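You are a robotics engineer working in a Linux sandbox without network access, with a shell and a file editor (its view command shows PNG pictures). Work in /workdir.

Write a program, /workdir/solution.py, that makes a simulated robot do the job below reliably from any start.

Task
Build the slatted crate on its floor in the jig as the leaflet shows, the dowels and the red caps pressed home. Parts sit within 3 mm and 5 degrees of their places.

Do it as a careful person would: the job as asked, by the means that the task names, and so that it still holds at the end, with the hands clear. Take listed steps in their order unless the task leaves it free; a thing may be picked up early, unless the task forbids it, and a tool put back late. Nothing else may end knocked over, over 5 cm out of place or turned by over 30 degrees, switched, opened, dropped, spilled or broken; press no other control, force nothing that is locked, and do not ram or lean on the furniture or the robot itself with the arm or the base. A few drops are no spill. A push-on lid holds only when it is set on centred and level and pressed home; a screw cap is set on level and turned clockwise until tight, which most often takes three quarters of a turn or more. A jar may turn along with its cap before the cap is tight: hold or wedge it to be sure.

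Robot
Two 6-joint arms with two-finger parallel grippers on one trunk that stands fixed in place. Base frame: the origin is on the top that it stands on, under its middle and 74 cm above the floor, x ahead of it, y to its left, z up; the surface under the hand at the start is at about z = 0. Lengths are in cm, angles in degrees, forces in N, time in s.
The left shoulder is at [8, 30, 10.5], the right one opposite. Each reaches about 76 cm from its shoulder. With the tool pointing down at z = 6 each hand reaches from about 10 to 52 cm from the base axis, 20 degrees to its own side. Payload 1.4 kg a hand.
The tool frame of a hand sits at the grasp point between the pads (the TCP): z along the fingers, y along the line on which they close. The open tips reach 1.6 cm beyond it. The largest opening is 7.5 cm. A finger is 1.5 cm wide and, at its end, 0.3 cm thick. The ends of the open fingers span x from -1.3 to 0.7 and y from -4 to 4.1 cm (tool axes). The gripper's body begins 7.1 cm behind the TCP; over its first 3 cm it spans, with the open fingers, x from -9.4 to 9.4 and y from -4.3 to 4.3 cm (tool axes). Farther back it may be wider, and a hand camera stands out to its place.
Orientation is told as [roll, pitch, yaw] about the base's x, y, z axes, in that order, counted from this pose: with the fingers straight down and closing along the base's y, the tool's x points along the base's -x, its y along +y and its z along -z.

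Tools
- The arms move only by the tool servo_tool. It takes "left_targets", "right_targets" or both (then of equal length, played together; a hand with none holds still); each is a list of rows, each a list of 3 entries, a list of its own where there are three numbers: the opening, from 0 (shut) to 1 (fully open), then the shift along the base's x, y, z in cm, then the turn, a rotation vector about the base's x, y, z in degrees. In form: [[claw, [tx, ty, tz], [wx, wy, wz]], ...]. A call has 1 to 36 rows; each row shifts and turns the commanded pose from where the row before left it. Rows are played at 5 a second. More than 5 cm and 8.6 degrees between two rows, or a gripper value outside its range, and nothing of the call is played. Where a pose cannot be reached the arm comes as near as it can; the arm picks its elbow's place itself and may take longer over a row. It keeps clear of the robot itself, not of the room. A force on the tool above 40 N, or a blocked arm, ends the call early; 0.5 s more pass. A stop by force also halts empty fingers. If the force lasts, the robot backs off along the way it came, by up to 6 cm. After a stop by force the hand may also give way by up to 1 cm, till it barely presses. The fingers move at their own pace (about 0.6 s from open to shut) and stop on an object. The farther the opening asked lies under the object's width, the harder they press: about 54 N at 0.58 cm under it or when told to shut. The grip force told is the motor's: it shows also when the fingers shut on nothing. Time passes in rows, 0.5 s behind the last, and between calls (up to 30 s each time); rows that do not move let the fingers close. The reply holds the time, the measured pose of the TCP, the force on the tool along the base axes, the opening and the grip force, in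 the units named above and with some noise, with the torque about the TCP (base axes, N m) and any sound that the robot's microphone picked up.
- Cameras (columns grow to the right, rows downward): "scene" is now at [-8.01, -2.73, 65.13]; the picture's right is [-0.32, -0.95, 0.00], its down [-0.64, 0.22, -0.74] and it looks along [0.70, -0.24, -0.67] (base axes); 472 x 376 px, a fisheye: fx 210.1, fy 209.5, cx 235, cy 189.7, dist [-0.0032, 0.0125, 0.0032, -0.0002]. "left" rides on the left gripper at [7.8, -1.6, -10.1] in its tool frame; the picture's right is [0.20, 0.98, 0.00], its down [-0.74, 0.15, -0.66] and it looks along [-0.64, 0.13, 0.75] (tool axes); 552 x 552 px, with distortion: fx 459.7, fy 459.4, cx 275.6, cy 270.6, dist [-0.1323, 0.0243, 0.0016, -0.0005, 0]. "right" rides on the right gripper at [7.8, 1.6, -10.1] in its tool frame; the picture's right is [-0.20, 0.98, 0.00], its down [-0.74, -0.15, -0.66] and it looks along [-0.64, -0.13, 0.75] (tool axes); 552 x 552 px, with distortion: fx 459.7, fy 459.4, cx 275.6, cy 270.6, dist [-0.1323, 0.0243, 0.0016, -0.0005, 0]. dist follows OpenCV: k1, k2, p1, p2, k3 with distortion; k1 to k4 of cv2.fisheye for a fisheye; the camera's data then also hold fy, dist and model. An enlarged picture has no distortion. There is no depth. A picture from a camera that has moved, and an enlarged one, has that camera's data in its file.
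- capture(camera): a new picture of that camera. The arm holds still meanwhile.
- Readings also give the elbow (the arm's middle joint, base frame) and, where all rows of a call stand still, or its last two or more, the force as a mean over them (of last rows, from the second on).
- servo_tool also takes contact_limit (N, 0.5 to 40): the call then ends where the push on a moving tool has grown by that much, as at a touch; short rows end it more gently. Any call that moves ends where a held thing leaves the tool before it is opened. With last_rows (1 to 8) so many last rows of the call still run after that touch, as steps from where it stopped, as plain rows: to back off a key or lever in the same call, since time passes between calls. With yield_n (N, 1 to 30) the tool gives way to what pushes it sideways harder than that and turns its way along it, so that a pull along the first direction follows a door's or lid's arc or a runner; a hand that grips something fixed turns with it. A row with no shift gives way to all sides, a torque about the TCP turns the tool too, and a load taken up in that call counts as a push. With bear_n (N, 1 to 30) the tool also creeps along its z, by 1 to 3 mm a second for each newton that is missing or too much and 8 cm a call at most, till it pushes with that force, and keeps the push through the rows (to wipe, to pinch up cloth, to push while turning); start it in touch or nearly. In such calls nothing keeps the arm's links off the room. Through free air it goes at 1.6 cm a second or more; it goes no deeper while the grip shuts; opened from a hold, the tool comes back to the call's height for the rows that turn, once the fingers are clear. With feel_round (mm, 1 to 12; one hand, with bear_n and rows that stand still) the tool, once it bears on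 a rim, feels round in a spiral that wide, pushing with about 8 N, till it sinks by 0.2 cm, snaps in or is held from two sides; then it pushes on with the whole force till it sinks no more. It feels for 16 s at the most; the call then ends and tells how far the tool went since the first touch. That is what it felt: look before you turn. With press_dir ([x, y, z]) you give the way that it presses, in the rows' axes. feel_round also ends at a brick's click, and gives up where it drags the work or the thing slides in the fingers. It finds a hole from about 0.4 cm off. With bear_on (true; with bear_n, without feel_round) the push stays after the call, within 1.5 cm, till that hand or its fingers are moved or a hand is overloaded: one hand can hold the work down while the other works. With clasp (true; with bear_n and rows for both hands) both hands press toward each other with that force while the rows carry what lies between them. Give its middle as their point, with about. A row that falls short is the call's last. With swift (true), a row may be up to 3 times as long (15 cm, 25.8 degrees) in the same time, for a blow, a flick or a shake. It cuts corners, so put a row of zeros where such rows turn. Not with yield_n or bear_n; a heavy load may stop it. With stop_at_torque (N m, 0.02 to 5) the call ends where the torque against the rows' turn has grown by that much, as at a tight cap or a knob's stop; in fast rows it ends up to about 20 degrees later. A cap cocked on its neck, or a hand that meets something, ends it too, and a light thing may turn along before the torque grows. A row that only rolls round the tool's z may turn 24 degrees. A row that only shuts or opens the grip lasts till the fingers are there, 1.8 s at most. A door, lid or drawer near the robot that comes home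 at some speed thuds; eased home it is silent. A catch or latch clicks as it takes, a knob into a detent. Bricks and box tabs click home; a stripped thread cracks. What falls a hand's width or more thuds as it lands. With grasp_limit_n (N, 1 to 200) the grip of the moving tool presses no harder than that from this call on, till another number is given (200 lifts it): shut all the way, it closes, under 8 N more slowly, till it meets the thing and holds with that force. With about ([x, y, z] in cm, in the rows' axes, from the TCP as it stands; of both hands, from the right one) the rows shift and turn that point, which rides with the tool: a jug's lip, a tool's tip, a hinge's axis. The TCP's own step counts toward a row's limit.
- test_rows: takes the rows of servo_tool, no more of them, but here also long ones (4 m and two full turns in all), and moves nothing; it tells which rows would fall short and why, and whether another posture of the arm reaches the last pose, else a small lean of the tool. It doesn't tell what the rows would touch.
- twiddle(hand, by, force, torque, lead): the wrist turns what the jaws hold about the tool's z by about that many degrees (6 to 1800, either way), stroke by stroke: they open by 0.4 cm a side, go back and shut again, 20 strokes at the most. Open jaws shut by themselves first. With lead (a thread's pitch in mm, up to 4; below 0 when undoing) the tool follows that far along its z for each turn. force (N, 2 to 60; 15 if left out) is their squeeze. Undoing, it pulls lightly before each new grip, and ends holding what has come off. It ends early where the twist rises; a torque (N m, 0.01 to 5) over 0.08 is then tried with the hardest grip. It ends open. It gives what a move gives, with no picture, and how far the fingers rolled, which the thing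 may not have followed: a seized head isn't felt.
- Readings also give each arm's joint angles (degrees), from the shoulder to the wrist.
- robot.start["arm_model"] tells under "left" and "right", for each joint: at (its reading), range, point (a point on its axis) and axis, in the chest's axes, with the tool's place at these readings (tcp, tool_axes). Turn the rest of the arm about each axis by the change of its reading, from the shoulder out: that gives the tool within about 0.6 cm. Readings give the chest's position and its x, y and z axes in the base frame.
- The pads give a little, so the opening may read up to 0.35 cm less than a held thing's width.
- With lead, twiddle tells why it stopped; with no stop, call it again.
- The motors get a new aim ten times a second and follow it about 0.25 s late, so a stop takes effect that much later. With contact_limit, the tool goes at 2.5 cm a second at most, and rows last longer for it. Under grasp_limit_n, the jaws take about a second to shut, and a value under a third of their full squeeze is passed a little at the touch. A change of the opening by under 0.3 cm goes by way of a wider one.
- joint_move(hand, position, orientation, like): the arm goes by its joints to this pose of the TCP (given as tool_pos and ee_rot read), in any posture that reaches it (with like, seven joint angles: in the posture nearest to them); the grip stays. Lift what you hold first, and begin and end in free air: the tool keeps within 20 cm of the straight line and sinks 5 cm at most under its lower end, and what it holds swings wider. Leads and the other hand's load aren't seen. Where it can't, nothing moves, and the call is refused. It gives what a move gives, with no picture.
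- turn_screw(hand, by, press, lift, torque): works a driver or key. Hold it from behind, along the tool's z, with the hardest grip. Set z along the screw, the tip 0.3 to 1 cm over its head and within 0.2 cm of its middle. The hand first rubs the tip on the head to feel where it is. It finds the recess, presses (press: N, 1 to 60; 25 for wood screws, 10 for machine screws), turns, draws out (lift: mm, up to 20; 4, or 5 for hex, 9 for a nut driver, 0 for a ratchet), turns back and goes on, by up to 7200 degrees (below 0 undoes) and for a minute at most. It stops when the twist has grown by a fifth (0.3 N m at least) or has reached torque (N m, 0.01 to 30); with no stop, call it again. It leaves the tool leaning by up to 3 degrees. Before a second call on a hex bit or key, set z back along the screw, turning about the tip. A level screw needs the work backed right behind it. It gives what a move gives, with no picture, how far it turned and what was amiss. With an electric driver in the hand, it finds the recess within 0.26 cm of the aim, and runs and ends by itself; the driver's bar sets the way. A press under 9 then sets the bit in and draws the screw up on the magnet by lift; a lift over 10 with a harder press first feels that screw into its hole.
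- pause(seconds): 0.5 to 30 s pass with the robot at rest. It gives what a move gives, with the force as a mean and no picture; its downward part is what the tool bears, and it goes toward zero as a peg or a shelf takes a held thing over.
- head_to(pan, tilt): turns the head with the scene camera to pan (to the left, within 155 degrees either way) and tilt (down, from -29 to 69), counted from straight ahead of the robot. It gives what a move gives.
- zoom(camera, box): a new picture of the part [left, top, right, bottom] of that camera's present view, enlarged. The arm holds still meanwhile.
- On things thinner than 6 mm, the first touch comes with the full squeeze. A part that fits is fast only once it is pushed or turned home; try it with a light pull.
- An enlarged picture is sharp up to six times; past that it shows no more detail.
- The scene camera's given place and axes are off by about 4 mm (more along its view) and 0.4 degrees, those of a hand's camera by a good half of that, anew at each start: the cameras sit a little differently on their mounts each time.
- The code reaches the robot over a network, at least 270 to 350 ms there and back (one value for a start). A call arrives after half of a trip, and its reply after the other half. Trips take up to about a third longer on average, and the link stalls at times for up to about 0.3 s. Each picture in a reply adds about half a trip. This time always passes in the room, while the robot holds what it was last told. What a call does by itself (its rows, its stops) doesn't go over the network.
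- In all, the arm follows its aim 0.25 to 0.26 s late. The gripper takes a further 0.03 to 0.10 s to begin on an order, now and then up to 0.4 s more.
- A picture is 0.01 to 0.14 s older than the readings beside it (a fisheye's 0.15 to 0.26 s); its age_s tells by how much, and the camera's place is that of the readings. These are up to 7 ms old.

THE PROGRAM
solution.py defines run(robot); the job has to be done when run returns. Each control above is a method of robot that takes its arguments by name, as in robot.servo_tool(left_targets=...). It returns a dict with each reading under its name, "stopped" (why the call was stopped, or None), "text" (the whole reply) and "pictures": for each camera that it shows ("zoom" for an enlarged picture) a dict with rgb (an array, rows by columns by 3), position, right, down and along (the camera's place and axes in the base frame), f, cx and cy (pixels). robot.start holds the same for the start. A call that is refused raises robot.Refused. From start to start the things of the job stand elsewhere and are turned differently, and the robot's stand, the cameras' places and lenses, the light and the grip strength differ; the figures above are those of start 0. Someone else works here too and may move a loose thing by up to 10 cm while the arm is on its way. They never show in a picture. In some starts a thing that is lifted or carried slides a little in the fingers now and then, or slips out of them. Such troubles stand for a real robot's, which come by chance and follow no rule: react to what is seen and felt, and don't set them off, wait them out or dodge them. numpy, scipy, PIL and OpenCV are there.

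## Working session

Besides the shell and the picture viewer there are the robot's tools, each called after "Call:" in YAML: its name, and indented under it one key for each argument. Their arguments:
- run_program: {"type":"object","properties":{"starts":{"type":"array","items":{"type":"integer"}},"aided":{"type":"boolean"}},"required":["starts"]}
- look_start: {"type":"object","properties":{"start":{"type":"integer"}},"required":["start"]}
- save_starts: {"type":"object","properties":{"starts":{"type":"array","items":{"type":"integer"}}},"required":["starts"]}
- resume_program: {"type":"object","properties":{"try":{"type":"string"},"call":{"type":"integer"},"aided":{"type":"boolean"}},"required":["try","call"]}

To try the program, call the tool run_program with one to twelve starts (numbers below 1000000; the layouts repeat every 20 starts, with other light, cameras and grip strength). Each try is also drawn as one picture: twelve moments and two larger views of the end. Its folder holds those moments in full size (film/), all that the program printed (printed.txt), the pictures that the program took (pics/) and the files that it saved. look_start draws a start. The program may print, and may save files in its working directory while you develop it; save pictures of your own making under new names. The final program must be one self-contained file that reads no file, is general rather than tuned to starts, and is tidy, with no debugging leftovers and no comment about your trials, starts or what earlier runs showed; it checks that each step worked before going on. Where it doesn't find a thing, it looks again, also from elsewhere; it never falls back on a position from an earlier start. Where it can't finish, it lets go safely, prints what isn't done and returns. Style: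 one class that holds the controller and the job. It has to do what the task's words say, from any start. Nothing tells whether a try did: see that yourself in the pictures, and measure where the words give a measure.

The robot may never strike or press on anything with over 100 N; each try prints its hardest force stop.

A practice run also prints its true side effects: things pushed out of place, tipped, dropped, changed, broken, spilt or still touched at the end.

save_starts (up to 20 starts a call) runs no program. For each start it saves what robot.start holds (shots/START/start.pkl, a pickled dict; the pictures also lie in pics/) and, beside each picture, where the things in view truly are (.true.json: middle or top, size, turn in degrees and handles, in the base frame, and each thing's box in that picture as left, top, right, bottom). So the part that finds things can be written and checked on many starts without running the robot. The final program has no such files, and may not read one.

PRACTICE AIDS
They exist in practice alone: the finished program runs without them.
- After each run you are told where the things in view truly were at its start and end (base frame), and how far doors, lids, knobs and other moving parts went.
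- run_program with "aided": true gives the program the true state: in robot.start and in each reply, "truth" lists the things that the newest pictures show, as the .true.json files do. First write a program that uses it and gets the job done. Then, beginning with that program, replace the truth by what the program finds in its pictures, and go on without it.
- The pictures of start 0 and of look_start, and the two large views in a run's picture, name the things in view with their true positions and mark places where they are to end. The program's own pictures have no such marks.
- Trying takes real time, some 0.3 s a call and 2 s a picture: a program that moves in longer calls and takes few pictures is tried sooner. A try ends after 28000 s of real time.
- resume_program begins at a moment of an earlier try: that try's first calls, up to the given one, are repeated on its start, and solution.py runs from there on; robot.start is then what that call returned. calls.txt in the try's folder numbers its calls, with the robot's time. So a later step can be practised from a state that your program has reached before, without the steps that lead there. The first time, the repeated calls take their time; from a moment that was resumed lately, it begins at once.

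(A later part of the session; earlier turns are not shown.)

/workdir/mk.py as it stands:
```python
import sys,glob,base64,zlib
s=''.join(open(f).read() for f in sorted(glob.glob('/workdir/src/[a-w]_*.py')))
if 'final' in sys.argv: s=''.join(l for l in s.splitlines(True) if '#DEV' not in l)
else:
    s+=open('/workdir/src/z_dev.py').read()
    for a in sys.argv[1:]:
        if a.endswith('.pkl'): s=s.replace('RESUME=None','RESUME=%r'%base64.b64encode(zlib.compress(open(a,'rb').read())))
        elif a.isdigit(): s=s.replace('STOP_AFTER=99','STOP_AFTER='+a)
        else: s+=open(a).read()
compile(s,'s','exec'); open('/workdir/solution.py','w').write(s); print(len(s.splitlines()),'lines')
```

```bash
cd /workdir; cat src/m_look.py src/z_dev.py
```

```text
    # ------------------------------------------------------------ looking

    def adopt(self, picture, camera):
        view = make_view(picture)
        view.camera = camera
        if camera is self.head.camera:
            self.head.T = view.told
        else:
            arm = camera.parent
            self.note_joints(arm, joints_for(arm.hand, view.told @ inverse(CAMERA_MOUNT[arm.hand])))
        view.T, view.screen = self.where(camera), self.robot_screen(camera)
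        view.fits = []  #DEV
        return view

    def hand_view(self, arm):
        return self.adopt(self.ask("capture", camera=arm.hand)["pictures"][arm.hand], arm.camera)

    def turn_head(self, pan, tilt):
        self.ask("head_to", pan=float(np.clip(pan / DEG, -100, 100)), tilt=float(np.clip(tilt / DEG, 30, 66)))
        self.head.wide_view = make_view(self.ask("capture", camera="scene")["pictures"]["scene"])

    def zoom(self, direction, half):
        """An enlarged picture of the scene camera: this many pixels each way round a direction."""
        wide = self.head.wide_view
        centre = pixels(wide, direction @ wide.told[:3, :3])
        centre = np.clip(centre, half, np.array(wide.rgb.shape[1::-1]) - half)
        reply = self.ask("zoom", camera="scene", box=[int(edge) for edge in np.r_[centre - half, centre + half]])
        return self.adopt(reply["pictures"]["zoom"], self.head.camera)

    def scene_view(self, point, radius):
        """An enlarged picture of what lies within a radius of a point."""
        line = point - self.head.wide_view.told[:3, 3]
        if unit(line) @ self.head.wide_view.told[:3, 2] < math.cos(25 * DEG):
            self.turn_head(heading(line), math.asin(-unit(line)[2]))
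            line = point - self.head.wide_view.told[:3, 3]
        return self.zoom(line, int(np.clip(self.head.wide_view.focal[0] * radius / size(line), 40, 90)))

    def study(self, view, *done):
        """Corrects the model by all other things in a picture, and notes loose ones that aren't in their place."""
        for thing in self.things:
            if not any(thing is other for other in done):
                seen = self.sight(view, thing, 0.35)
                if seen is not None and thing.parent is None:
                    thing.missed = not seen
        view.T = self.where(view.camera)
        return view

    def viewpoint(self, arm, points, distances, elevations, crosswise=None):
        """Joint angles from which a hand's camera has a good view of some points, best across a given heading."""
        hand, other, target = arm.hand, self.arms[OTHER[arm.hand]], points.mean(0)
        links = link_poses(other.hand, self.true_joints(other))
        balls = np.r_[self.obstacles(), arm_balls(other.hand, links) + [0, 0, 0, 3]]
        if other.load:
            balls = np.r_[balls, carry_balls(self.where(other.load), other.load.shape.balls) + [0, 0, 0, 3]]
        screen = np.concatenate([arm_solid(links), placed(gripper(other.hand, round(other.gap, 1)).solid, links[6])])
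        now, options = self.true_joints(arm), []
        mounts = [hinge(2, spin) @ hinge(0, -11 * DEG) @ inverse(CAMERA_MOUNT[hand]) for spin in np.arange(12) * 30 * DEG]
        for azimuth, elevation in itertools.product(np.arange(24) * 15 * DEG, np.array(elevations) * DEG):
            frame = hinge(2, azimuth, target) @ hinge(1, math.pi / 2 + elevation)
            for distance, mount in itertools.product(distances, mounts):
                options.append(joints_for(hand, shifted(frame, -distance * frame[:3, 2]) @ mount))
        options = [now] + [q for q in options if q is not None and joint_room(q) > 4 * DEG and q[1] > -40 * DEG
                           and abs(q[4] - math.pi / 2) < 55 * DEG and q[1:4].sum() > 115 * DEG]

        def first_cost(q):
            line = target - carry(tool_pose(hand, q), CAMERA_MOUNT[hand][:3, 3])
            along = 0 if crosswise is None else abs(math.cos(heading(line) - crosswise))
            return size(line) / 25 + along + min(size((q - now) * JOINT_REACH) / 4, 0.4) + size(q - now) / 10

        best, least = None, np.inf
        for cost, q in sorted(((first_cost(q), q) for q in options), key=lambda entry: entry[0]):
            if cost >= least:
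                break
            tool = tool_pose(hand, q)
            camera = tool @ CAMERA_MOUNT[hand]
            rays = carry(inverse(camera), points)
            own = np.r_[placed(gripper(hand, FULL_GAP).solid[:-2], tool), arm_solid(link_poses(hand, q))[:2]]
            shown = (np.abs(rays[:, :2]).max(1) < 0.58 * rays[:, 2]) & ~hidden(np.r_[screen, own], camera[:3, 3], points, 0.3)
            cost += 3 * (1 - shown.mean())
            if shown.mean() > 0.4 and cost < least and self.room(hand, q, FULL_GAP, balls) > 2:
                best, least = q, cost
        return best

    def post(self, arm, points, distances=(22, 30, 40), elevations=(35, 50, 65), crosswise=None):
        """Takes an empty hand to where its camera sees the points. False if there is no such place."""
        q = self.viewpoint(arm, points, distances, elevations, crosswise)
        if q is None or self.route(arm, q, FULL_GAP) is None:
            return False
        if size(q - self.true_joints(arm)) > 1e-6 or arm.opening < FULL_GAP:
            self.travel(arm, q, FULL_GAP)
        return True

    # ------------------------------------------------------------ finding the parts

    def loose(self, kind):
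        return [thing for thing in self.things if thing.shape.name == kind and not thing.fitted]

    def wanting(self):
        """The kinds of which fewer are known than the crate takes."""
        known = [thing.shape.name for thing in self.things]
        needed = 2 * LAYERS + 4 * ["dowel", "cap"]
        return {kind for kind in needed if known.count(kind) < needed.count(kind)}

    def sweep(self, side):
        """Enlarged pictures of the table to the left (1), ahead (0) or to the right (-1)."""
        self.turn_head(55 * side * DEG, 52 * DEG)
        tiles = [(45 * side, 40), (75 * side, 40), (40 * side, 64), (80 * side, 62)]
        tiles = tiles if side else [(-15, 40), (15, 40), (0, 64)]
        return [self.zoom((hinge(2, pan * DEG) @ hinge(1, tilt * DEG))[:3, 0], 55) for pan, tilt in tiles]

    def survey(self):
        """Finds the floor, the rack and the loose parts, and calibrates cameras and arms on them."""
        for hand, arm in self.arms.items():
            self.sight_fingers(self.hand_view(arm), arm)
            T = self.where(arm)
            self.glide(arm, aimed(T[:3, 3] + 11 * EZ, heading(T[:3, 3] - FOOT[hand]), 30 * DEG), 1.5, learn=False)
            self.park(arm)
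        sweeps = [self.sweep(side) for side in (0, 1, -1)]
        views = sum(sweeps, [])
        self.head.camera.table = table_tint(views)
        self.find_floor(sweeps)
        chart = new_chart()
        for view in views:
            add_to_chart(chart, self.study(view), rods=True)
        self.take_stock(chart, views)
        for hand, arm in self.arms.items():
            self.travel(arm, TURNED_IN)
            fresh = [self.study(view) for view in self.sweep(SIDE[hand])]
            self.take_stock(chart, views, fresh)
            fresh = self.calibrate(arm)
            arm.camera.table = table_tint(fresh)
            self.take_stock(chart, views, fresh)
            self.park(arm)
        self.search(chart, views)
        self.chart_surroundings(views)

    def find_floor(self, sweeps):
        for views in sweeps + [[self.scene_view(np.array([35.0, y, 2]), 24)] for y in (-25, 25)]:
            chart = new_chart()
            for view in views:
                add_to_chart(chart, view)
            T = chart_floor(chart)
            if T is not None:
                self.floor = self.new_thing("floor", T, (1.5, 1.5, 0.02), (0.002, 0.002, 2 * DEG))
                if self.sight(self.scene_view(T[:3, 3], 20), self.floor, 0.4):
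                    break
                self.things.pop()
        else:
            raise RuntimeError("the crate's floor is nowhere to be seen")
        self.floor.fitted = True
        centre = self.floor.T[:3, 3]
        for aside in (-45 * DEG, 45 * DEG):
            self.turn_head(heading(centre + 13 * EX) + aside, 55 * DEG)
            self.study(self.zoom(centre - self.head.wide_view.told[:3, 3], 55))

    def calibrate(self, arm):
        """Looks at the table from postures that differ in every joint."""
        views = []
        for swing, out, height, yaw, pitch in ((40, 30, 22, 0, 18), (60, 24, 20, 55, 8), (20, 22, 20, 70, 10),
                                               (-5, 20, 20, -75, 5), (10, 33, 21, -45, 22), (-45, 17, 20, 10, -3)):
            swing, yaw = -SIDE[arm.hand] * DEG * np.array([swing, swing + yaw])
            T = aimed(carry(hinge(2, swing, FOOT[arm.hand]), (out, 0, height)), yaw, pitch * DEG)
            self.travel(arm, joints_for(arm.hand, T).clip(JOINT_MIN + 5 * DEG, JOINT_MAX - 5 * DEG))
            view = self.hand_view(arm)
            self.sight_fingers(view, arm)
            for thing in sorted(self.things, key=lambda thing: size(project(view, thing.T[:3, 3]) - (276, 170))):
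                if thing.shape.edges:
                    self.sight(view, thing, 0.45)
            view.T = self.where(arm.camera)
            views.append(view)
        return views

    def take_stock(self, chart, views, fresh=()):
        """Charts fresh pictures, and enters the wanted parts that the chart shows and a picture confirms."""
        for view in fresh:
            add_to_chart(chart, view, rods="dowel" in self.wanting())
            views.append(view)
        scenes = [view for view in views if view.camera is self.head.camera]
        for kind, T in chart_bars(chart) + chart_caps(chart):
            ends = carry(T, np.outer((-1, 0, 1), SHAPES[kind].reach * EX))
            taken = [clearance(placed(thing.shape.solid, self.where(thing)), balls_at(ends + 0.6 * EZ, 0.0))
                     for thing in self.things]
            if kind in self.wanting() and min(taken) > 0.6:
                thing = self.new_thing(kind, T, (0.5, 0.5, 0.01), (0.001, 0.001, 2 * DEG))
                verdicts = [self.sight(view, thing, 0.4) for view in scenes]
                if verdicts.count(False) > verdicts.count(True):
                    self.things.pop()

    def find_rack(self, chart, arm):
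        """Enters the dowels, if this hand sees all four from the side where the chart suggests the rack."""
        T, score = chart_rack(chart)
        if score < 0.2:
            return []
        feet = carry(T, np.outer(RACK_HOLES, EX) + RACK_FOOT * EZ)
        if not self.post(arm, np.r_[feet + 4 * EZ, feet + 13 * EZ], (28, 36), (25, 35, 45), heading(T[:3, 0])):
            return []
        view = self.study(self.hand_view(arm))
        add_to_chart(chart, view, rods=True)
        T = chart_rack(chart)[0]
        dowels = [self.new_thing("dowel", pose(p=carry(T, (x, 0, RACK_FOOT))), (0.4, 0.4, 0.02), (0.03, 0.03, 0))
                  for x in RACK_HOLES]
        if sum(bool(self.sight(view, dowel, 0.35)) for dowel in dowels) < 3:
            del self.things[-len(dowels):]
            return [view]
        self.study(self.scene_view(T[:3, 3] + 7 * EZ, 16))
        T[:2, 3] = np.mean([carry(dowel.T, 2 * EZ) for dowel in dowels], 0)[:2]
        self.add_fixture(T, [RACK_BOX])
        return [view]

    def add_fixture(self, T, boxes):
        self.fixtures += [grown(placed(block(*box), T), 0.1) for box in boxes]
        self.furniture = np.concatenate([self.furniture] + [carry_balls(T, box_balls(*box)) for box in boxes])

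    def nearest_arms(self, point):
        return sorted(self.arms.values(), key=lambda arm: size(point - FOOT[arm.hand]))

    def search(self, chart, views):
        """Looks with the hands for what is still wanted: at stray holes, then where the chart is blank."""
        looked = []
        for attempt in range(14):
            if not self.wanting():
                return
            rack = chart_rack(chart)[0]
            if "dowel" in self.wanting() and rack is not None and attempt % 3 == 0:
                arm = self.nearest_arms(rack[:3, 3])[attempt % 2]
                self.park(self.arms[OTHER[arm.hand]])
                views += self.find_rack(chart, arm)
                continue
            spots = lattice((0, -80, 1), (62, 80, 1), 4)
            known = KDTree(np.concatenate([carry(self.where(t), t.shape.balls[:, :3])[:, :2] for t in self.things]))
            leads = np.array([hole for hole in chart_holes(chart) if known.query(hole[:2])[0] > 1.5] + [(-99, 0, 0)])
            blank = np.isnan(read_chart(chart.tint, spots[:, None] + lattice((-4, -4, 0), (4, 4, 0), 2))[..., 0])
            worth = (size(spots[:, None] - leads).min(1) < 3.2) + blank.mean(1) - size(spots - self.floor.T[:3, 3]) / 60
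            worth -= sum(3 * (size(spots - spot) < 12) for spot in looked)
            worth -= sum(3 * (size(spots - foot) < 9) for foot in (*FOOT.values(), np.zeros(3)))
            looked.append(spots[worth.argmax()])
            for arm in self.nearest_arms(looked[-1]):
                self.park(self.arms[OTHER[arm.hand]])
                if self.post(arm, looked[-1] + lattice((-6, -6, 0), (6, 6, 0), 4), crosswise=heading(looked[-1])):
                    self.take_stock(chart, views, [self.study(self.hand_view(arm))])
                    break
        if self.wanting():
            raise RuntimeError("parts are missing: " + ", ".join(sorted(self.wanting())))

    def chart_surroundings(self, views):
        """Notes what else stands on the table, and where there is bare table to put a part down."""
        self.add_fixture(self.floor.T, JIG_BOXES)
        known = [grown(placed(thing.shape.solid, thing.T), 0.5) for thing in self.things]
        chart = new_chart()
        for view in views:
            add_to_chart(chart, view, known + [grown(solid, 0.5) for solid in self.fixtures[1:]])
        balls = chart_clutter(chart)
        parts = np.concatenate([carry(thing.T, thing.shape.balls[:, :3]) for thing in self.things])
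        near = KDTree(np.r_[parts[:, :2], self.furniture[:, :2]])
        self.clutter = balls[(near.query(balls[:, :2])[0] > 2.3) & (balls[:, 0] > -6)]
        spots = lattice((-4, -90, 0), (66, 90, 0), 1.0)
        bare = has_colour(read_chart(chart.tint, spots), "table") | (near.query(spots[:, :2])[0] < 3.5)
        self.unsafe = spots[~ndimage.binary_closing(bare.reshape(71, -1), iterations=2).ravel()]



import pickle, time, traceback, os, sys
KIND={'long drilled slat':'long','short drilled slat':'short','green slat':'green','crate handle':'handle','corner dowel':'dowel','dowel cap':'cap'}
RESUME=None
STOP_AFTER=99
class Dev(CrateBuilder):
    def __init__(self,robot,out='log.txt'):
        self.n=0; self.log=[]; self.moves=[]; self.views=[]; self.out=open(out,'w') if isinstance(out,str) else out; self.t0=time.time(); self.truth=None; self.npic=0
        self.log.append((0,'start',{},self.strip(robot.start),None)); super().__init__(robot)
    def strip(self,r):
        r=dict(r); r['pictures']={c:{k:v for k,v in p.items() if k!='rgb'} for c,p in r.get('pictures',{}).items()}; return r
    def say(self,*a):
        with np.printoptions(precision=1,suppress=True,linewidth=220): print(self.n,*a,file=self.out); self.out.flush()
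    def ask(self,control,**kw):
        r=super().ask(control,**kw); self.n+=1; self.log.append((self.n,control,kw,self.strip(r),None)); self.npic+=len(r.get('pictures',{}))
        if r.get('pictures'): self.truth=r.get('truth')
        extra=[l for l in r['text'].split('\n') if l and not l.startswith(('left_','right_','time_s','chest','head pan','left joints allow','right joints allow','taken')) and 'times; it has' not in l]
        if extra: self.say('   !',extra)
        return r
    def adopt(self,picture,camera):
        v=super().adopt(picture,camera); v.n=self.n; v.truth=self.truth; v.name=camera.parent.hand or 'scene'; self.views.append((self.n,self.npic-1,v.name,v.fits)); return v
    def errors(self,truth):
        o=[]; E={}
        for t in self.things:
            c=carry(self.where(t),(t.shape.hull.min(0)+t.shape.hull.max(0))/2); C=[c-x['centre'] for x in truth or [] if KIND.get(x['name'])==t.shape.name]
            if C and size(min(C,key=size))<2.5: E[id(t)]=(t,min(C,key=size))
        return E
    def study(self,view,*done):
        super().study(view,*done); E=self.errors(view.truth); ix={id(t):i for i,t in enumerate(self.things)}
        self.say('    v',view.n,view.name[0],' '.join(f"{t.shape.name[0]}{ix.get(id(t),'?')}:{f.support*100:.0f}"+(f"/{f.surprise:.0f}" if f.surprise>8 else '')+('' if s else f'X{len(f.marks)}') for t,Y,f,s in view.fits),'|',' '.join(f"{t.shape.name[0]}{ix[id(t)]}{np.round(e*10).astype(int).tolist()}".replace(' ','') for t,e in E.values() if t.parent is not None and (t.parent.hand or not t.shape.reach)))
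        return view
    def snapshot(self):
        d={k:v for k,v in self.__dict__.items() if k not in('robot','out','log','moves','views','t0','n','npic','todo','truth')}
        d['reading']=self.strip(self.reading); d['todo']=[(a,b.__name__,c) for a,b,c in self.todo]
        w=self.head.wide_view; self.head.wide_view=Record(**{**w.__dict__,'rgb':np.zeros(w.rgb.shape[:2]+(0,)),'tones':None})
        S=[t.shape for t in self.things]
        for t in self.things: t.shape=t.shape.name
        s=pickle.dumps(d); self.head.wide_view=w
        for t,x in zip(self.things,S): t.shape=x
        return s
    def restore(self,s):
        d=pickle.loads(s); d['todo']=[(a,getattr(self,b),c) for a,b,c in d['todo']]; self.__dict__.update(d)
        for t in self.things: t.shape=SHAPES[t.shape]
    def save(self):
        pickle.dump(self.log,open('log.pkl','wb')); pickle.dump(self.moves,open('moves.pkl','wb'))
        pickle.dump([(n,k,c,[(t.shape.name,Y@small(f.step),f.marks[:,:3].astype(np.float32),f.hits.astype(np.float16),s,Y) for t,Y,f,s in F]) for n,k,c,F in self.views],open('views.pkl','wb'))
    def checkpoint(self):
        open(f'state{self.n}.pkl','wb').write(self.snapshot())
def _wrap(name,fmt=None,cp=False):
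    f=getattr(CrateBuilder,name)
    def g(self,*a,**k):
        if cp:
            self.checkpoint()
            if 20-len(self.todo)>=STOP_AFTER: raise KeyboardInterrupt
        if fmt: self.say(name,*fmt(self,*a))
        t=time.time(); r=f(self,*a,**k)
        if not fmt and time.time()-t>4: self.say('   slow',name,round(time.time()-t))
        return r
    g.__name__=name; setattr(Dev,name,g)
for _n in ('fit_dowel','fit_bar','fit_cap'): _wrap(_n,lambda s,*a:(a,'=== t',s.reading['time_s'],'real',round(time.time()-s.t0)),True)
_wrap('pick',lambda s,p,*a:(p.arm.hand,p.thing.shape.name,s.where(p.thing)[:3,3],'cost',round(p.cost,1),'gap',p.gap,'at',(inverse(s.where(p.thing))@p.grasp)[:3,3],'pitch/roll',np.degrees(np.arcsin(-p.grasp[2,:2])),'q',np.round(joints_for(p.arm.hand,p.grasp)/DEG)))
for _n in ('set_down','stand_dowel','thread'): _wrap(_n,lambda s,a,*r:(a.hand,))
for _n in ('route','plan_fetch','viewpoint'): _wrap(_n)
def run(robot):
    d=Dev(robot); msg='done'
    try:
        if RESUME:
            import base64,zlib; d.restore(zlib.decompress(base64.b64decode(RESUME))); d.work()
        else: d.build()
    except BaseException as e: d.say(traceback.format_exc()); msg='FAIL '+repr(e)
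    finally: d.save()
    print(msg,'calls',d.n,'pics',d.npic,'real',round(time.time()-d.t0),'cpu',round(time.process_time()),'left',len(getattr(d,'todo',[])))
```

```bash
cd /workdir; cat src/n_handle.py
```

```text
    # ------------------------------------------------------------ picking up and putting down

    def way_out(self, hand, T, moves, gap, balls, margin):
        """The first of these moves (inward, up) that takes the tool clear from a pose; the pose it ends in."""
        inward = unit((FOOT[hand] - T[:3, 3]) * [1, 1, 0])
        for back, up, tilt in moves:
            end = pose(turn(np.cross(EZ, inward) * tilt * DEG) @ T[:3, :3], T[:3, 3] + back * inward + up * EZ)
            if self.posture(hand, end, [gap], balls, margin) is not None and all(
                    self.posture(hand, U, [gap], balls, 0.15) is not None for U in straight(T, end, 1.2)[:-1]):
                return end
        return None

    def plan_pick(self, hand, thing, hold, scene, skews=(0,)):
        """The cheapest way for an arm to get this hold on a thing where it lies, or None."""
        shape, options = thing.shape, []
        for cost, T in grasps(shape, self.where(thing), hold, skews):
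            q = self.posture(hand, T, [], None)
            if q is not None:
                options.append((cost + strain(q) / 2, T))
        width = width_of(shape)
        for cost, T in sorted(options, key=lambda entry: entry[0]):
            if self.posture(hand, T, [width], scene.others, 0.25) is None:
                continue
            across = np.abs(T[:3, 1] @ self.where(thing)[:3, :3])
            gaps = [7.0] if shape.reach and across[0] > 0.1 else [3.6] if across[2] > 0.07 else [4.4, 3.6]
            for gap in gaps:
                if self.posture(hand, T, [gap], scene.all, 0.25) is not None:
                    above = self.way_out(hand, T, APPROACHES, gap, scene.all, 1.1)
                    lifts = [(0, RACK_TOP + 0.6 - self.where(thing)[2, 3], 0)] if shape.name == "dowel" else APPROACHES
                    lift = None if above is None else self.way_out(hand, T, lifts, width, scene.others, 0.3)
                    if lift is not None:
                        return Record(cost=cost, arm=self.arms[hand], thing=thing, gap=gap, above=above, lift=lift, grasp=T)
        return None

    def plan_place(self, hand, shape, hold, goal, balls):
        """The best pose like the goal at which an arm with this hold can work, with its cost; or None."""
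        options = []
        for T in alike(shape, goal.T):
            postures = [self.posture(hand, shifted(T, rise * EZ) @ hold, [], None) for rise in goal.rises]
            if all(q is not None for q in postures):
                options.append((max(strain(q) for q in postures), T, postures))
        for cost, T, postures in sorted(options, key=lambda entry: entry[0]):
            if all(self.room(hand, q, width_of(shape) + extra, balls) > 0.2 for q in postures for extra in (0, 1)):
                return cost, T
        return None

    def plan_fetch(self, things, goal=None, skews=(0,), hands=tuple(SIDE)):
        """The cheapest pick of one of these things; with a goal, one whose hold also serves there."""
        best = None
        for thing in things:
            scene = Record(all=self.obstacles(), others=self.obstacles(thing))
            for hand, (cost, hold) in itertools.product(hands, holds(thing.shape)):
                if size(self.where(thing)[:3, 3] - FOOT[hand]) > 74 or (best and cost >= best.cost):
                    continue
                place = self.plan_place(hand, thing.shape, hold, goal, scene.others) if goal else (0.0,)
                if place is None or (best and cost + place[0] >= best.cost):
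                    continue
                pick = self.plan_pick(hand, thing, hold, scene, skews)
                if pick is not None:
                    pick.cost += cost + place[0]
                    best = pick if best is None or pick.cost < best.cost else best
        return best

    def loosen_lying(self, thing, shift, angle):
        if thing.shape.name == "dowel":
            self.loosen(thing, (shift / 5, shift / 5, 0), (angle, angle, 0))
        else:
            self.loosen(thing, (shift, shift, 0), (0, 0, angle), axes=self.where(thing)[:3, :3].T)

    def pick(self, plan, lift=True):
        """Looks at the thing from close by, grips it, lifts it, and sees how it lies in the fingers."""
        arm, thing = plan.arm, plan.thing
        planned = self.where(thing)
        self.make_way(arm, [joints_for(arm.hand, T) for T in (plan.above, plan.grasp, plan.lift)])
        self.travel(arm, joints_for(arm.hand, plan.above), plan.gap)
        view = self.hand_view(arm)
        self.study(view, thing)
        self.loosen_lying(thing, 0.15, DEG)
        seen = self.sight(view, thing, 0.35)
        if not seen:
            self.loosen_lying(thing, 0.6, 3 * DEG)
            seen = self.sight(view, thing, 0.4) or self.sight(self.scene_view(planned[:3, 3], 15), thing, 0.4)
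        if not seen:
            thing.missed = True
            raise RuntimeError(f"the {thing.shape.name} isn't where it was")
        change = self.where(thing) @ inverse(planned)
        if size((change @ plan.grasp - plan.grasp)[:3, 3]) > 1.0:
            raise RuntimeError(f"the {thing.shape.name} has moved")
        grasp = change @ plan.grasp
        self.glide(arm, straight(change @ plan.above, grasp, 2.0)[0])
        self.glide(arm, grasp)
        self.settle(arm, grasp, [EZ], 0.07)
        self.grip(arm, thing)
        if lift:
            self.glide(arm, change @ plan.lift, 0.8)
            self.check_load(arm)

    def grip(self, arm, thing):
        """Shuts the fingers on a thing, which centres it between the pads and squares it to them."""
        self.set_fingers(arm, 0.0)
        if abs(arm.gap + 0.12 - width_of(thing.shape)) > 0.3:
            self.set_fingers(arm, 0.0)
        if abs(arm.gap + 0.12 - width_of(thing.shape)) > 0.3:
            thing.missed = True
            raise RuntimeError(f"the fingers didn't close on the {thing.shape.name}")
        tool = self.where(arm)
        T = inverse(tool) @ self.where(thing)
        across = T[:3, 1] * np.sign(T[1, 1]) if thing.shape.reach else unit(EY - T[:3, 2] * T[1, 2])
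        axis = np.cross(across, EY)
        pivot = EZ + across * ((T[:3, 3] - EZ) @ across)
        R = turn(unit(axis) * math.asin(size(axis)))
        T = pose(R, pivot * [1, 0, 1] - R @ pivot) @ T
        self.attach(thing, arm, tool @ T, 0.03, 0.7 * DEG)
        arm.load = thing
        self.loosen_load(arm, 0.12, 1.5 * DEG)

    def loosen_load(self, arm, shift, angle):
        """A held thing can slide along the pads and turn about the line between them."""
        self.loosen(arm.load, (shift, 0.003, shift), (angle / 15, angle, angle / 15), axes=arm.load.T[:3, :3].T)

    def check_load(self, arm):
        """Makes sure that the hand still has its load and finds its pose in the fingers; returns the picture."""
        thing = arm.load
        if arm.gap < width_of(thing.shape) - 0.5:
            raise RuntimeError(f"the {thing.shape.name} slipped out of the fingers")
        view = self.hand_view(arm)
        for shift, angle in ((0.03, 0.4), (0.4, 4), (1.2, 12)):
            self.loosen_load(arm, shift, angle * DEG)
            if self.sight(view, thing, 0.3) is not False:
                return view
        raise RuntimeError(f"the {thing.shape.name} lies askew in the fingers")

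    def release(self, arm, parent, T, shift, angle):
        """Opens the fingers a little; the thing is then expected at the pose T."""
        thing, arm.load = arm.load, None
        self.attach(thing, parent, T, shift, angle)
        self.set_fingers(arm, width_of(thing.shape) + 1.0)

    def withdraw(self, arm):
        """Opens the fingers as far as there is room and takes the hand straight out from the work."""
        balls, q, T = self.obstacles(), self.true_joints(arm), self.where(arm)
        gap = max((arm.opening, 3.8, 4.6), key=lambda gap: round(self.room(arm.hand, q, gap, balls), 1) + gap / 100)
        if gap > arm.opening + 0.3:
            self.set_fingers(arm, gap)
        for margin in (1.0, 0.3):
            out = self.way_out(arm.hand, T, APPROACHES, arm.opening, balls, margin)
            if out is not None:
                break
        else:
            out = tool_pose(arm.hand, q + DETOURS[0])
        self.make_way(arm, [joints_for(arm.hand, out)])
        self.glide(arm, out, 1.2, learn=False)

    def fetch(self, kind, goal):
        """Gets a part of this kind in hand, held so that it can go to the goal, by way of the table if need be."""
        for _ in range(4):
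            plan = self.plan_fetch(self.loose(kind), goal) or self.plan_fetch(self.loose(kind))
            plan = plan or self.plan_fetch(self.loose(kind), skews=(-32, -20, 20, 32))
            if plan is None:
                raise RuntimeError(f"no {kind} can be reached")
            self.pick(plan)
            if self.plan_place(plan.arm.hand, plan.thing.shape, inverse(plan.thing.T), goal, self.obstacles()):
                return plan.arm
            self.set_down(plan.arm, goal)
        raise RuntimeError(f"no hold on the {kind} serves")

    def bare_spots(self, shape):
        """Poses in which a part can lie on the bare table with room round it."""
        balls = self.obstacles()
        taken = KDTree(np.r_[balls[balls[:, 2] < 8, :2], self.unsafe[:, :2]])
        line = np.outer(np.linspace(-1, 1, 9), (shape.reach + 0.8) * EX)
        spots, found = lattice((9, -66, 0), (54, 66, 0), 3.0) - shape.hull[:, 2].min() * EZ, []
        for yaw in np.arange(0, 180, 22.5 if shape.reach else 180) * DEG:
            room = taken.query((spots[:, None] + carry(hinge(2, yaw), line))[..., :2])[0].min(1)
            found += [(max(0.0, 5.5 - r), hinge(2, yaw, p)) for p, r in zip(spots, room) if r > 3.4]
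        return found

    def set_down(self, arm, goal=None):
        """Lays the load on the table, where possible so that it can be picked from there for the goal."""
        thing, hand, balls = arm.load, arm.hand, self.obstacles()
        taker = self.nearest_arms(goal.T[:3, 3])[0].hand if goal else hand
        held, best, tried = thing.T, None, 0

        def rank(entry):
            p = entry[1][:3, 3]
            radial = abs(unit(p - FOOT[taker]) @ entry[1][:3, 0])
            return 3 * entry[0] + abs(size(p - FOOT[taker]) - 34) + abs(size(p - FOOT[hand]) - 36) / 2 - 6 * radial

        for _, spot in sorted(self.bare_spots(thing.shape), key=rank):
            place = self.plan_place(hand, thing.shape, inverse(held), Record(T=spot, rises=(4.5, 0.3)), balls)
            if place is None:
                continue
            thing.parent, thing.T, arm.load = None, spot, None
            plan = goal and self.plan_fetch([thing], goal)
            thing.parent, thing.T, arm.load = arm, held, thing
            cost, tried = plan.cost if plan else 99, tried + 1
            best = (cost, place[1]) if best is None or cost < best[0] else best
            if goal is None or best[0] < 2 + tried / 3 or tried > 30:
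                break
        if best is None:
            raise RuntimeError(f"there is no room to put the {thing.shape.name} down")
        spot = best[1]
        self.make_way(arm, [joints_for(hand, spot @ inverse(held))])
        self.travel(arm, joints_for(hand, shifted(spot, 4.5 * EZ) @ inverse(held)))
        self.study(self.check_load(arm), thing)
        self.glide(arm, shifted(spot, 0.08 * EZ) @ inverse(thing.T), 0.8, learn=False)
        self.release(arm, None, spot, (0.3, 0.3, 0.01), (0.001, 0.001, 2 * DEG))
        self.withdraw(arm)
        self.study(self.hand_view(arm))
```

```bash
cd /workdir; cat src/p_job.py; cat tools.py lib2.py t1.py
```

```text
    # ------------------------------------------------------------ fitting the parts

    def on_floor(self, point):
        return carry(self.floor.T, point)

    def dowel_top(self, socket):
        return carry(self.where(self.dowels[socket]), DOWEL_LENGTH * EZ)

    def disturb(self, sockets, lean):
        """After a touch the floor may have shifted in the jig, and these dowels may lean otherwise."""
        self.loosen(self.floor, (0.03, 0.03, 0), (0, 0, 0.15 * DEG))
        for socket, dowel in self.dowels.items():
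            angle = lean if socket in sockets else lean / 2
            self.loosen(dowel, 0, (angle, angle, 0))
        for thing in self.things:
            if thing.parent is self.floor and thing.shape.reach:
                shift = 0.02 + lean * thing.T[2, 3] / 2
                self.loosen(thing, (shift, shift, 0), (0, 0, shift / thing.shape.reach))

    def bring(self, arm, goal, points):
        """Carries the load over its goal and posts the other hand to watch these points; returns the pose chosen."""
        thing = arm.load
        place = self.plan_place(arm.hand, thing.shape, inverse(thing.T), goal, self.obstacles())
        if place is None:
            raise RuntimeError(f"the hold on the {thing.shape.name} doesn't serve")
        postures = [joints_for(arm.hand, shifted(place[1], rise * EZ) @ inverse(thing.T)) for rise in goal.rises]
        self.make_way(arm, postures)
        self.travel(arm, postures[0])
        self.watcher = self.arms[OTHER[arm.hand]]
        if not self.post(self.watcher, points, (24, 30, 37, 46), (12, 22, 34), heading(points.mean(0) + 9 * EX)):
            self.watcher = None
        self.loosen_load(arm, 0.1, DEG)
        self.watch(arm)
        return place[1]

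    def watch(self, arm):
        """Sees the load and the work under it with every camera that is in place."""
        self.study(self.check_load(arm), arm.load)
        if self.watcher:
            self.study(self.hand_view(self.watcher))
        self.study(self.scene_view((2 * self.where(arm.load)[:3, 3] + self.on_floor(5 * EZ)) / 3, 15))

    def steer(self, arm, T, points, pace=0.5):
        """Takes the load to a pose, with most care for these points of it."""
        tool = T @ inverse(arm.load.T)
        self.glide(arm, tool, pace)
        self.settle(arm, tool, carry(arm.load.T, points))

    def line_up(self, arm, wanted, point, tolerance):
        """Steers and watches in turn until a point of the load is straight over the place it has in wanted()."""
        for attempt in range(6):
            self.steer(arm, wanted(), [point])
            self.watch(arm)
            miss = carry(self.where(arm.load), point) - carry(wanted(), point)
            self.say("  line_up", miss * 10)  #DEV
            if size(miss * [1, 1, 0.5]) < tolerance * (1 + attempt / 6):
                return
        raise RuntimeError(f"the {arm.load.shape.name} won't line up")

    def lower(self, arm, depth):
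        """Feeds the load straight down; returns the replies' text and how far it stayed behind."""
        T = shifted(self.where(arm), -depth * EZ)
        text = self.glide(arm, T, 0.25, learn=False)
        self.say("  lower", depth, (self.where(arm) - T)[:3, 3] * 10, self.reading[arm.hand + "_wrist_force"])  #DEV
        return text, self.where(arm)[2, 3] - T[2, 3]

    def press(self, arm):
        """Pushes the load down harder and harder, each joint giving its share, until it snaps in. Then eases off."""
        hand, start = arm.hand, arm.q.copy()
        links = link_poses(hand, start)
        lever = levers(hand, links, links[6][:3, 3])
        sinking = joints_for(hand, shifted(links[6], -0.1 * EZ)) - start
        lag = np.where(np.abs(sinking) > 0.02 * DEG, arm.lag[(sinking > 0).astype(int), range(6)], arm.lag.mean(0))
        snapped, rest = False, start
        for force in (8, 13, 17, 21, 25, 29, 33):
            snapped = "snap" in self.play(arm, [tool_pose(hand, rest + lag + force * lever / STIFFNESS)])
            sunk = links[6][2, 3] - tool_pose(hand, arm.q)[2, 3]
            rest = start + sinking * sunk / 0.1
            self.say("  press", force, snapped, (tool_pose(hand, arm.q) - links[6])[:3, 3] * 10, self.reading[hand + "_wrist_force"], (arm.q - rest) / DEG)  #DEV
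            if snapped or sunk > 1.2:
                break
        self.play(arm, [tool_pose(hand, rest + arm.lag.mean(0))])
        return snapped

    def socket_goal(self, socket):
        return Record(T=pose(p=self.on_floor(SOCKETS[socket])), rises=(1.2, -DOWEL_DEPTH - 0.3))

    def stand_dowel(self, arm, socket):
        """Slides the held dowel into a socket of the floor, as far as it goes without force."""
        goal = self.socket_goal(socket)
        self.bring(arm, goal, goal.T[:3, 3] + lattice((-1.5, -1.5, 0), (1.5, 1.5, 6), 3))
        for _ in range(3):
            T = self.where(arm.load)
            self.line_up(arm, lambda: upright(T, self.on_floor(SOCKETS[socket] + HOVER * EZ)), np.zeros(3), 0.06)
            if self.lower(arm, HOVER + 0.5)[1] < 0.25:
                self.study(self.check_load(arm), arm.load)
                foot = carry(inverse(self.floor.T), self.where(arm.load)[:3, 3]) - SOCKETS[socket]
                if foot[2] < -0.2 and size(foot[:2]) < 0.3:
                    self.lower(arm, DOWEL_DEPTH - SNAP_TRAVEL - 0.05 + foot[2])
                    return
            self.glide(arm, shifted(self.where(arm), 0.8 * EZ), 0.4, learn=False)
            self.disturb([], 0)
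            self.loosen_load(arm, 0.1, 2 * DEG)
            self.watch(arm)
        raise RuntimeError("the dowel won't go into its hole")

    def leave_dowel(self, arm, socket, depth):
        """Sets the held dowel upright in its socket, lets go, and sees that it stands."""
        dowel = arm.load
        self.disturb([], 0)
        self.loosen_load(arm, 0.15, 2 * DEG)
        self.watch(arm)
        foot = self.on_floor(SOCKETS[socket] - depth * EZ)
        T = upright(self.where(dowel), foot)
        self.glide(arm, shifted(T, (self.where(dowel)[2, 3] - foot[2]) * EZ) @ inverse(dowel.T), 0.3, learn=False)
        self.release(arm, self.floor, T, (0.03, 0.03, 0.03 if dowel.fitted else 0.1), (1.5 * DEG, 1.5 * DEG, 0))
        self.withdraw(arm)
        self.disturb([], 0)
        self.study(self.hand_view(arm))

    def fit_dowel(self, socket):
        """Gets a dowel into this socket, by way of another socket if no arm reaches both, and presses it home."""
        goal = self.socket_goal(socket)
        for _ in range(5):
            spare = self.loose("dowel")
            standing = [dowel for dowel in spare if dowel.parent is self.floor]
            there = [dowel for dowel in standing if size(dowel.T[:2, 3] - SOCKETS[socket, :2]) < 1]
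            target, plan = socket, self.plan_fetch(there or standing or spare, goal)
            if plan is None and not standing:
                free = [k for k in range(len(SOCKETS)) if k not in self.dowels and k != socket]
                plans = [(k, self.plan_fetch(spare, self.socket_goal(k))) for k in free]
                target, plan = min(plans + [(socket, None)], key=lambda entry: entry[1].cost if entry[1] else 99)
            if plan is None:
                raise RuntimeError("no dowel can be brought to its hole")
            arm, dowel = plan.arm, plan.thing
            self.pick(plan, lift=not there)
            if not there:
                self.stand_dowel(arm, target)
            if target == socket and (there or self.where(arm)[2, 2] < -math.cos(23 * DEG)):
                dowel.fitted = self.press(arm)
            if dowel.fitted:
                self.dowels[socket] = dowel
            self.leave_dowel(arm, target, DOWEL_DEPTH - (0 if dowel.fitted else SNAP_TRAVEL))
            if dowel.fitted:
                return
        raise RuntimeError("the dowel won't snap in")

    def fit_bar(self, kind, sockets, layer):
        """Threads a bar on two dowels, one end after the other, sets them upright with it and lets it down."""
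        shape = SHAPES[kind]
        mouths = self.on_floor(SOCKETS[list(sockets)] + DOWEL_TOP * EZ)
        depth = DOWEL_TOP - layer * SLAT_THICK
        goal = Record(T=bar_pose(shape, *mouths, 1), rises=(1.2, -min(2.0, depth - 0.1)))
        arm = self.fetch(kind, goal)
        bar = arm.load
        self.study(self.scene_view(self.on_floor(6 * EZ), 16))
        over = self.bring(arm, goal, (mouths[:, None] + lattice((-1, -1, -3), (1, 1, 2), 2.5)).reshape(-1, 3))
        ends = np.sign((mouths - over[:3, 3]) @ over[:3, 0])
        self.thread(arm, dict(zip(ends, sockets)))
        level = bar_pose(shape, *self.on_floor(SOCKETS[list(sockets)] + DOWEL_TOP * EZ), ends[0])
        balls, sunk = self.obstacles(), min(1.0, depth - 0.1)
        holes = np.outer((-1, 1), shape.reach * EX)
        self.steer(arm, shifted(level, -sunk * EZ), holes, 0.3)
        while sunk + 0.5 < min(depth, LOWEST_HOLD) and self.posture(
                arm.hand, shifted(level, -(sunk + 0.5) * EZ) @ inverse(bar.T), (2.4, 3.4), balls, 0.4) is not None:
            sunk += 0.5
        self.glide(arm, shifted(level, -sunk * EZ) @ inverse(bar.T), 0.6, learn=False)
        bar.fitted = True
        self.release(arm, self.floor, shifted(level, -depth * EZ), (0.08, 0.08, 0.02), (0.002, 0.002, 0.4 * DEG))
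        self.withdraw(arm)
        self.disturb(sockets, DEG)
        self.study(self.hand_view(self.watcher or arm))

    def thread(self, arm, socket_at):
        """Gets the tops of two dowels into the holes of the held bar; socket_at names the socket for each end."""
        bar, shape = arm.load, arm.load.shape

        def hole(end):
            return np.array([end * shape.reach, 0, -SLAT_THICK / 2])

        def tilted(end, here, there):
            return bar_pose(shape, self.dowel_top(socket_at[end]) + here * EZ,
                            self.dowel_top(socket_at[-end]) + there * EZ, end)

        def entered(end):
            miss = carry(self.where(bar), hole(end)) - self.dowel_top(socket_at[end])
            self.say("  entered", end, miss * 10)  #DEV
            return miss[2] < -0.2 and size(miss[:2]) < 0.3

        def ease(end):
            q = joints_for(arm.hand, tilted(end, HOVER, 2 * HOVER + BITE) @ inverse(bar.T))
            return -9 if q is None else min(joint_room(q), 6 * DEG) - carry(bar.T, hole(end))[0] * 1e-4

        first = max(socket_at, key=ease)
        for _ in range(4):
            self.line_up(arm, lambda: tilted(first, HOVER, 2 * HOVER + BITE), hole(first), 0.07)
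            self.lower(arm, HOVER + BITE)
            self.disturb([socket_at[first]], 0.4 * DEG)
            self.loosen_load(arm, 0.03, 1.5 * DEG)
            self.study(self.check_load(arm), bar)
            if entered(first):
                self.disturb([socket_at[first]], 0.4 * DEG)
                self.loosen(self.dowels[socket_at[first]], 0, (1.5 * DEG, 1.5 * DEG, 0))
                self.line_up(arm, lambda: tilted(-first, HOVER, -BITE), hole(-first), 0.08)
                self.glide(arm, tilted(-first, -BITE, -BITE - 0.15) @ inverse(bar.T), 0.25, learn=False)
                self.disturb(socket_at.values(), 0.5 * DEG)
                self.loosen_load(arm, 0.03, 1.5 * DEG)
                self.watch(arm)
                if entered(first) and entered(-first):
                    return
            self.glide(arm, shifted(self.where(arm), (BITE + 0.7) * EZ), 0.3, learn=False)
            self.disturb(socket_at.values(), DEG)
            self.loosen_load(arm, 0.1, 2 * DEG)
            self.watch(arm)
        raise RuntimeError(f"the {shape.name} won't go on its dowels")

    def fit_cap(self, socket):
        """Sets a cap on its dowel and presses it home."""
        dowel = self.dowels[socket]
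        goal = Record(T=pose(p=self.dowel_top(socket)), rises=(1.2, 0.15 - CAP_DEPTH))
        arm = self.fetch("cap", goal)
        cap = arm.load
        self.bring(arm, goal, goal.T[:3, 3] + lattice((-1.5, -1.5, -1), (1.5, 1.5, 1.5), 1.5))
        for _ in range(4):
            T = self.where(cap)
            self.line_up(arm, lambda: upright(T, self.dowel_top(socket) + HOVER * EZ), np.zeros(3), 0.07)
            if self.lower(arm, HOVER + 0.55)[1] < 0.28:
                self.lower(arm, self.where(cap)[2, 3] - self.dowel_top(socket)[2] + CAP_DEPTH - SNAP_TRAVEL)
                break
            self.glide(arm, shifted(self.where(arm), 0.8 * EZ), 0.4, learn=False)
            self.disturb([socket], 0.5 * DEG)
            self.loosen_load(arm, 0.1, 3 * DEG)
            self.watch(arm)
        else:
            raise RuntimeError("the cap won't go on its dowel")
        if not (self.press(arm) or self.press(arm)):
            raise RuntimeError("the cap won't snap on")
        cap.fitted, self.caps[socket] = True, cap
        T = self.where(cap)
        self.glide(arm, shifted(self.where(arm), (self.on_floor(SOCKETS[socket]) - T[:3, 3]) * [1, 1, 0]), 0.3, learn=False)
        self.release(arm, dowel, self.where(dowel) @ pose(p=(DOWEL_LENGTH - CAP_DEPTH) * EZ), 0.03, 0.5 * DEG)
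        self.withdraw(arm)
        self.disturb([socket], DEG)
        self.study(self.hand_view(arm))

    # ------------------------------------------------------------ the job

    def steps(self):
        """The leaflet's steps: what to call, with which arguments, and how many parts are fitted after it."""
        rack = np.mean([dowel.T[:3, 3] for dowel in self.loose("dowel")], 0)
        near = FOOT[self.nearest_arms(rack)[0].hand]
        order = sorted(range(len(SOCKETS)), key=lambda k: -size(self.on_floor(SOCKETS[k]) - near))
        steps = [("a dowel", self.fit_dowel, (k,)) for k in order]
        for layer, kind in enumerate(LAYERS):
            sides = SHORT_SIDES if layer % 2 else LONG_SIDES
            steps += [(f"a {kind} bar of layer {layer + 1}", self.fit_bar, (kind, side, layer)) for side in sides]
        return steps + [("a cap", self.fit_cap, (k,)) for k in range(len(SOCKETS))]

    def build(self):
        self.survey()
        self.todo = self.steps()
        self.work()

    def work(self):
        while self.todo:
            name, step, arguments = self.todo[0]
            step(*arguments)
            self.todo.pop(0)
        for arm in self.arms.values():
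            self.park(arm)
        self.study(self.scene_view(self.on_floor(6 * EZ), 16))


def run(robot):
    CrateBuilder(robot).build()
import glob, pickle, json, sys, os
import numpy as np
from PIL import Image, ImageDraw
np.set_printoptions(precision=2,suppress=True,linewidth=180)
def rundir(k=-1):
    if isinstance(k,str): return glob.glob("/workdir/runs/*"+k)[0]
    ds=sorted(glob.glob('/workdir/runs/*'),key=lambda s:(int(os.path.basename(s).split('_')[0])))
    return ds[k] if k<0 else [d for d in ds if int(os.path.basename(d).split('_')[0])==k][0]
def picfiles(d):
    fs=sorted(glob.glob(d+'/pics/*.png'),key=lambda s:int(os.path.basename(s).split('_')[0]))
    return [f for f in fs if not os.path.basename(f).startswith('000_')]
def loadpic(f):
    p=json.load(open(f[:-4]+'.json')); p={k:(np.array(v,float) if isinstance(v,list) else v) for k,v in p.items()}
    p['rgb']=np.array(Image.open(f).convert('RGB')); return p
def load(k=-1):
    d=rundir(k); L=pickle.load(open(d+'/log.pkl','rb')); fs=picfiles(d); out=[]
    for n,name,kw,r,last in L[1:]:
        for c in r['pictures']:
            p=loadpic(fs[len(out)]); p.update(n=n,cam=kw.get('camera'),kind=name,r=last,truth=r.get('truth')); out.append(p)
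    return L,out
def sheet(ims,out='/workdir/v/a.png',cols=3,size=None,labels=None):
    ims=[Image.fromarray(np.ascontiguousarray(np.clip(i,0,255)).astype(np.uint8)) if isinstance(i,np.ndarray) else Image.open(i) for i in ims]
    if size: ims=[i.resize((size,int(size*i.height/i.width)),Image.LANCZOS) for i in ims]
    w=max(i.width for i in ims);h=max(i.height for i in ims); cols=min(cols,len(ims))
    W=Image.new('RGB',(w*cols,h*((len(ims)+cols-1)//cols)))
    for j,i in enumerate(ims):
        W.paste(i,((j%cols)*w,(j//cols)*h)); ImageDraw.Draw(W).text(((j%cols)*w+3,(j//cols)*h+3),str(j if labels is None else labels[j]),fill=(255,0,255))
    W.save(out)
import os
os.environ['OMP_NUM_THREADS']='1'; os.environ['OPENBLAS_NUM_THREADS']='1'
from tools import *
import time
open('/workdir/all.py','w').write(''.join(open(_f).read() for _f in sorted(glob.glob('/workdir/src/[a-w]_*.py'))))
exec(compile(open('/workdir/all.py').read(),'/workdir/all.py','exec'))
from scipy.optimize import least_squares
def draw(view,fits,k=2,gain=1.0):
    im=cv2.resize(np.clip(view.rgb*gain,0,255).astype(np.uint8),None,fx=k,fy=k,interpolation=cv2.INTER_CUBIC)
    for Y,f in fits:
        uv=(pixels(view,carry(Y@small(f.step),f.marks[:,:3]))+.5)*k-.5
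        for p,h in zip(uv,f.hits): cv2.circle(im,tuple(int(round(c*8)) for c in np.clip(p,-9999,9999)),9,(0,255,0) if h>0.3 else (255,0,0),-1,cv2.LINE_AA,3)
    return im
from c3 import *
b,L,P=offline('010_start1'); b.moves=[]
def ask(control,**kw):
    r=dict(b.reading)
    for h,a in b.arms.items():
        r[h+'_tool_pos']=a.command[:3,3]; r[h+'_ee_rot']=Rotation.from_matrix((a.command@POINT_DOWN)[:3,:3]).as_euler('xyz',degrees=True)
    rows=list(kw.values())[0]; print(len(rows),max(size(np.array(x[1])) for x in rows).round(1),max(size(np.array(x[2])) for x in rows).round(1),end='; ')
    r['stopped']=None; r['text']=''; b.reading=r; return r
b.ask=ask
for hand,arm in b.arms.items():
    T=b.where(arm); b.glide(arm, aimed(T[:3, 3] + 11 * EZ, heading(T[:3, 3] - FOOT[hand]), 30 * DEG), 1.5, learn=False); b.park(arm)
b.sight_fingers=lambda *a:0
def hv(arm): print(arm.q/DEG,b.where(arm)[:3,3],b.room(arm.hand,arm.q,7.5,b.obstacles())); return Record()
b.hand_view=hv; t=time.time()
b.travel(arm,TURNED_IN); b.calibrate(arm); b.park(arm); print(time.time()-t)
t=time.time(); print(b.viewpoint(arm,lattice((30,-30,4),(45,-30,13),4),(28,36),(25,35,45),0)/DEG,time.time()-t)
```

```bash
cd /workdir; python mk.py 0; cat c3.py | head -60
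```

```text
2056 lines
from lib2 import *
KIND={'long drilled slat':'long','short drilled slat':'short','green slat':'green','crate handle':'handle','corner dowel':'dowel','dowel cap':'cap'}
def truth(s):
    th={}
    for f in glob.glob(f'shots/{s}/pics/*true.json'):
        for t in json.load(open(f))['things']: th[(t['name'],tuple(t['centre']))]=t
    return list(th.values())
def offline(name):
    L,P=load(name); st=dict(L[0][3]); st['pictures']={c:loadpic(rundir(name)+f'/pics/000_{c}.png') for c in ('scene','left','right')}
    return CrateBuilder(Record(start=st)),L,P
def feed(b,p):
    v=make_view(p); v.fits=[]; b.reading=p['r']
    for h,a in b.arms.items():
        a.gap=p['r'][h+'_finger_gap']
        b.note_joints(a,joints_for(h,v.told@inverse(CAMERA_MOUNT[h]) if p['cam']==h else b.told_pose(h)))
    if p['cam']=='scene':
        v.camera=b.head.camera; b.head.T=v.told; b.loosen(b.head,0.01,0.02*DEG,anew=True)
    else: v.camera=b.arms[p['cam']].camera
    v.T=b.where(v.camera); v.screen=b.robot_screen(v.camera)
    return v
def shows(b,v,t): 
    r=carry(inverse(b.where(v.camera))@b.where(t),t.shape.hull); return (in_frame(v,pixels(v,r))&(r[:,2]>3)).mean()
if __name__=='__main__':
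    b,L,P=offline(sys.argv[1])
    b.floor=b.new_thing('floor',pose(p=(35.3,10,2.8)),(1,1,.05),(.002,.002,.03))
    for t in truth(1):
        k=KIND[t['name']]
        if k=='dowel': th=b.new_thing(k,pose(p=t['centre'][:2]+[.6]),(.5,.5,.03),(.03,.03,0))
        else: th=b.new_thing(k,hinge(2,t['yaw']*DEG,t['centre'][:2]+[0 if k=='cap' else .8]),(.7,.7,.01),(.001,.001,.04))
    for c in [(18.5,10.5),(20,-2.2),(11.7,21),(10.5,9)]: b.new_thing('cap',pose(p=(*c,0)),(.7,.7,.01),.001)
    b.fixtures.append(block((20,-33.3,0),(43,-28.7,3.3)))
    T0=[t.T.copy() for t in b.things]; V=[]; t0=time.time(); fing=set()
    for i,p in enumerate(P[:-4]):
        if p['kind']=='capture' and p['cam']=='scene': continue
        v=feed(b,p); V.append(v)
        if p['cam']!='scene' and p['cam'] not in fing and b.sight_fingers(v,b.arms[p['cam']]): fing.add(p['cam'])
        before=b.where(b.arms.get(p['cam']))
        for t in sorted(b.things,key=lambda t:-shows(b,v,t)):
            if shows(b,v,t)>0.2: b.sight(v,t)
        v.T=b.where(v.camera); v.fields={}; v.tones=v.tones.astype(np.float16); v.rgb=v.rgb.astype(np.uint8)
        if i<16 or i%6==0: print(i,p['cam'],as_step(inverse(before)@b.where(b.arms.get(p['cam'])))*[10,10,10,57,57,57],' '.join(f"{t.shape.name[0]}{f.support*100:.0f}/{f.surprise:.0f}" for t,Y,f,s in v.fits))
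    print(time.time()-t0,sum(len(v.fits) for v in V))
    for t,T in zip(b.things,T0): print(t.shape.name,(t.T-T)[:3,3],end='; ')
    for a in b.arms.values(): print((b.state[a.at]/DEG).reshape(4,6)[:3].round(3).tolist(),as_step(inverse(CAMERA_MOUNT[a.hand])@a.camera.T)*[10,10,10,57,57,57])
    pickle.dump((V,b.things),open('c3.pkl','wb'))
```

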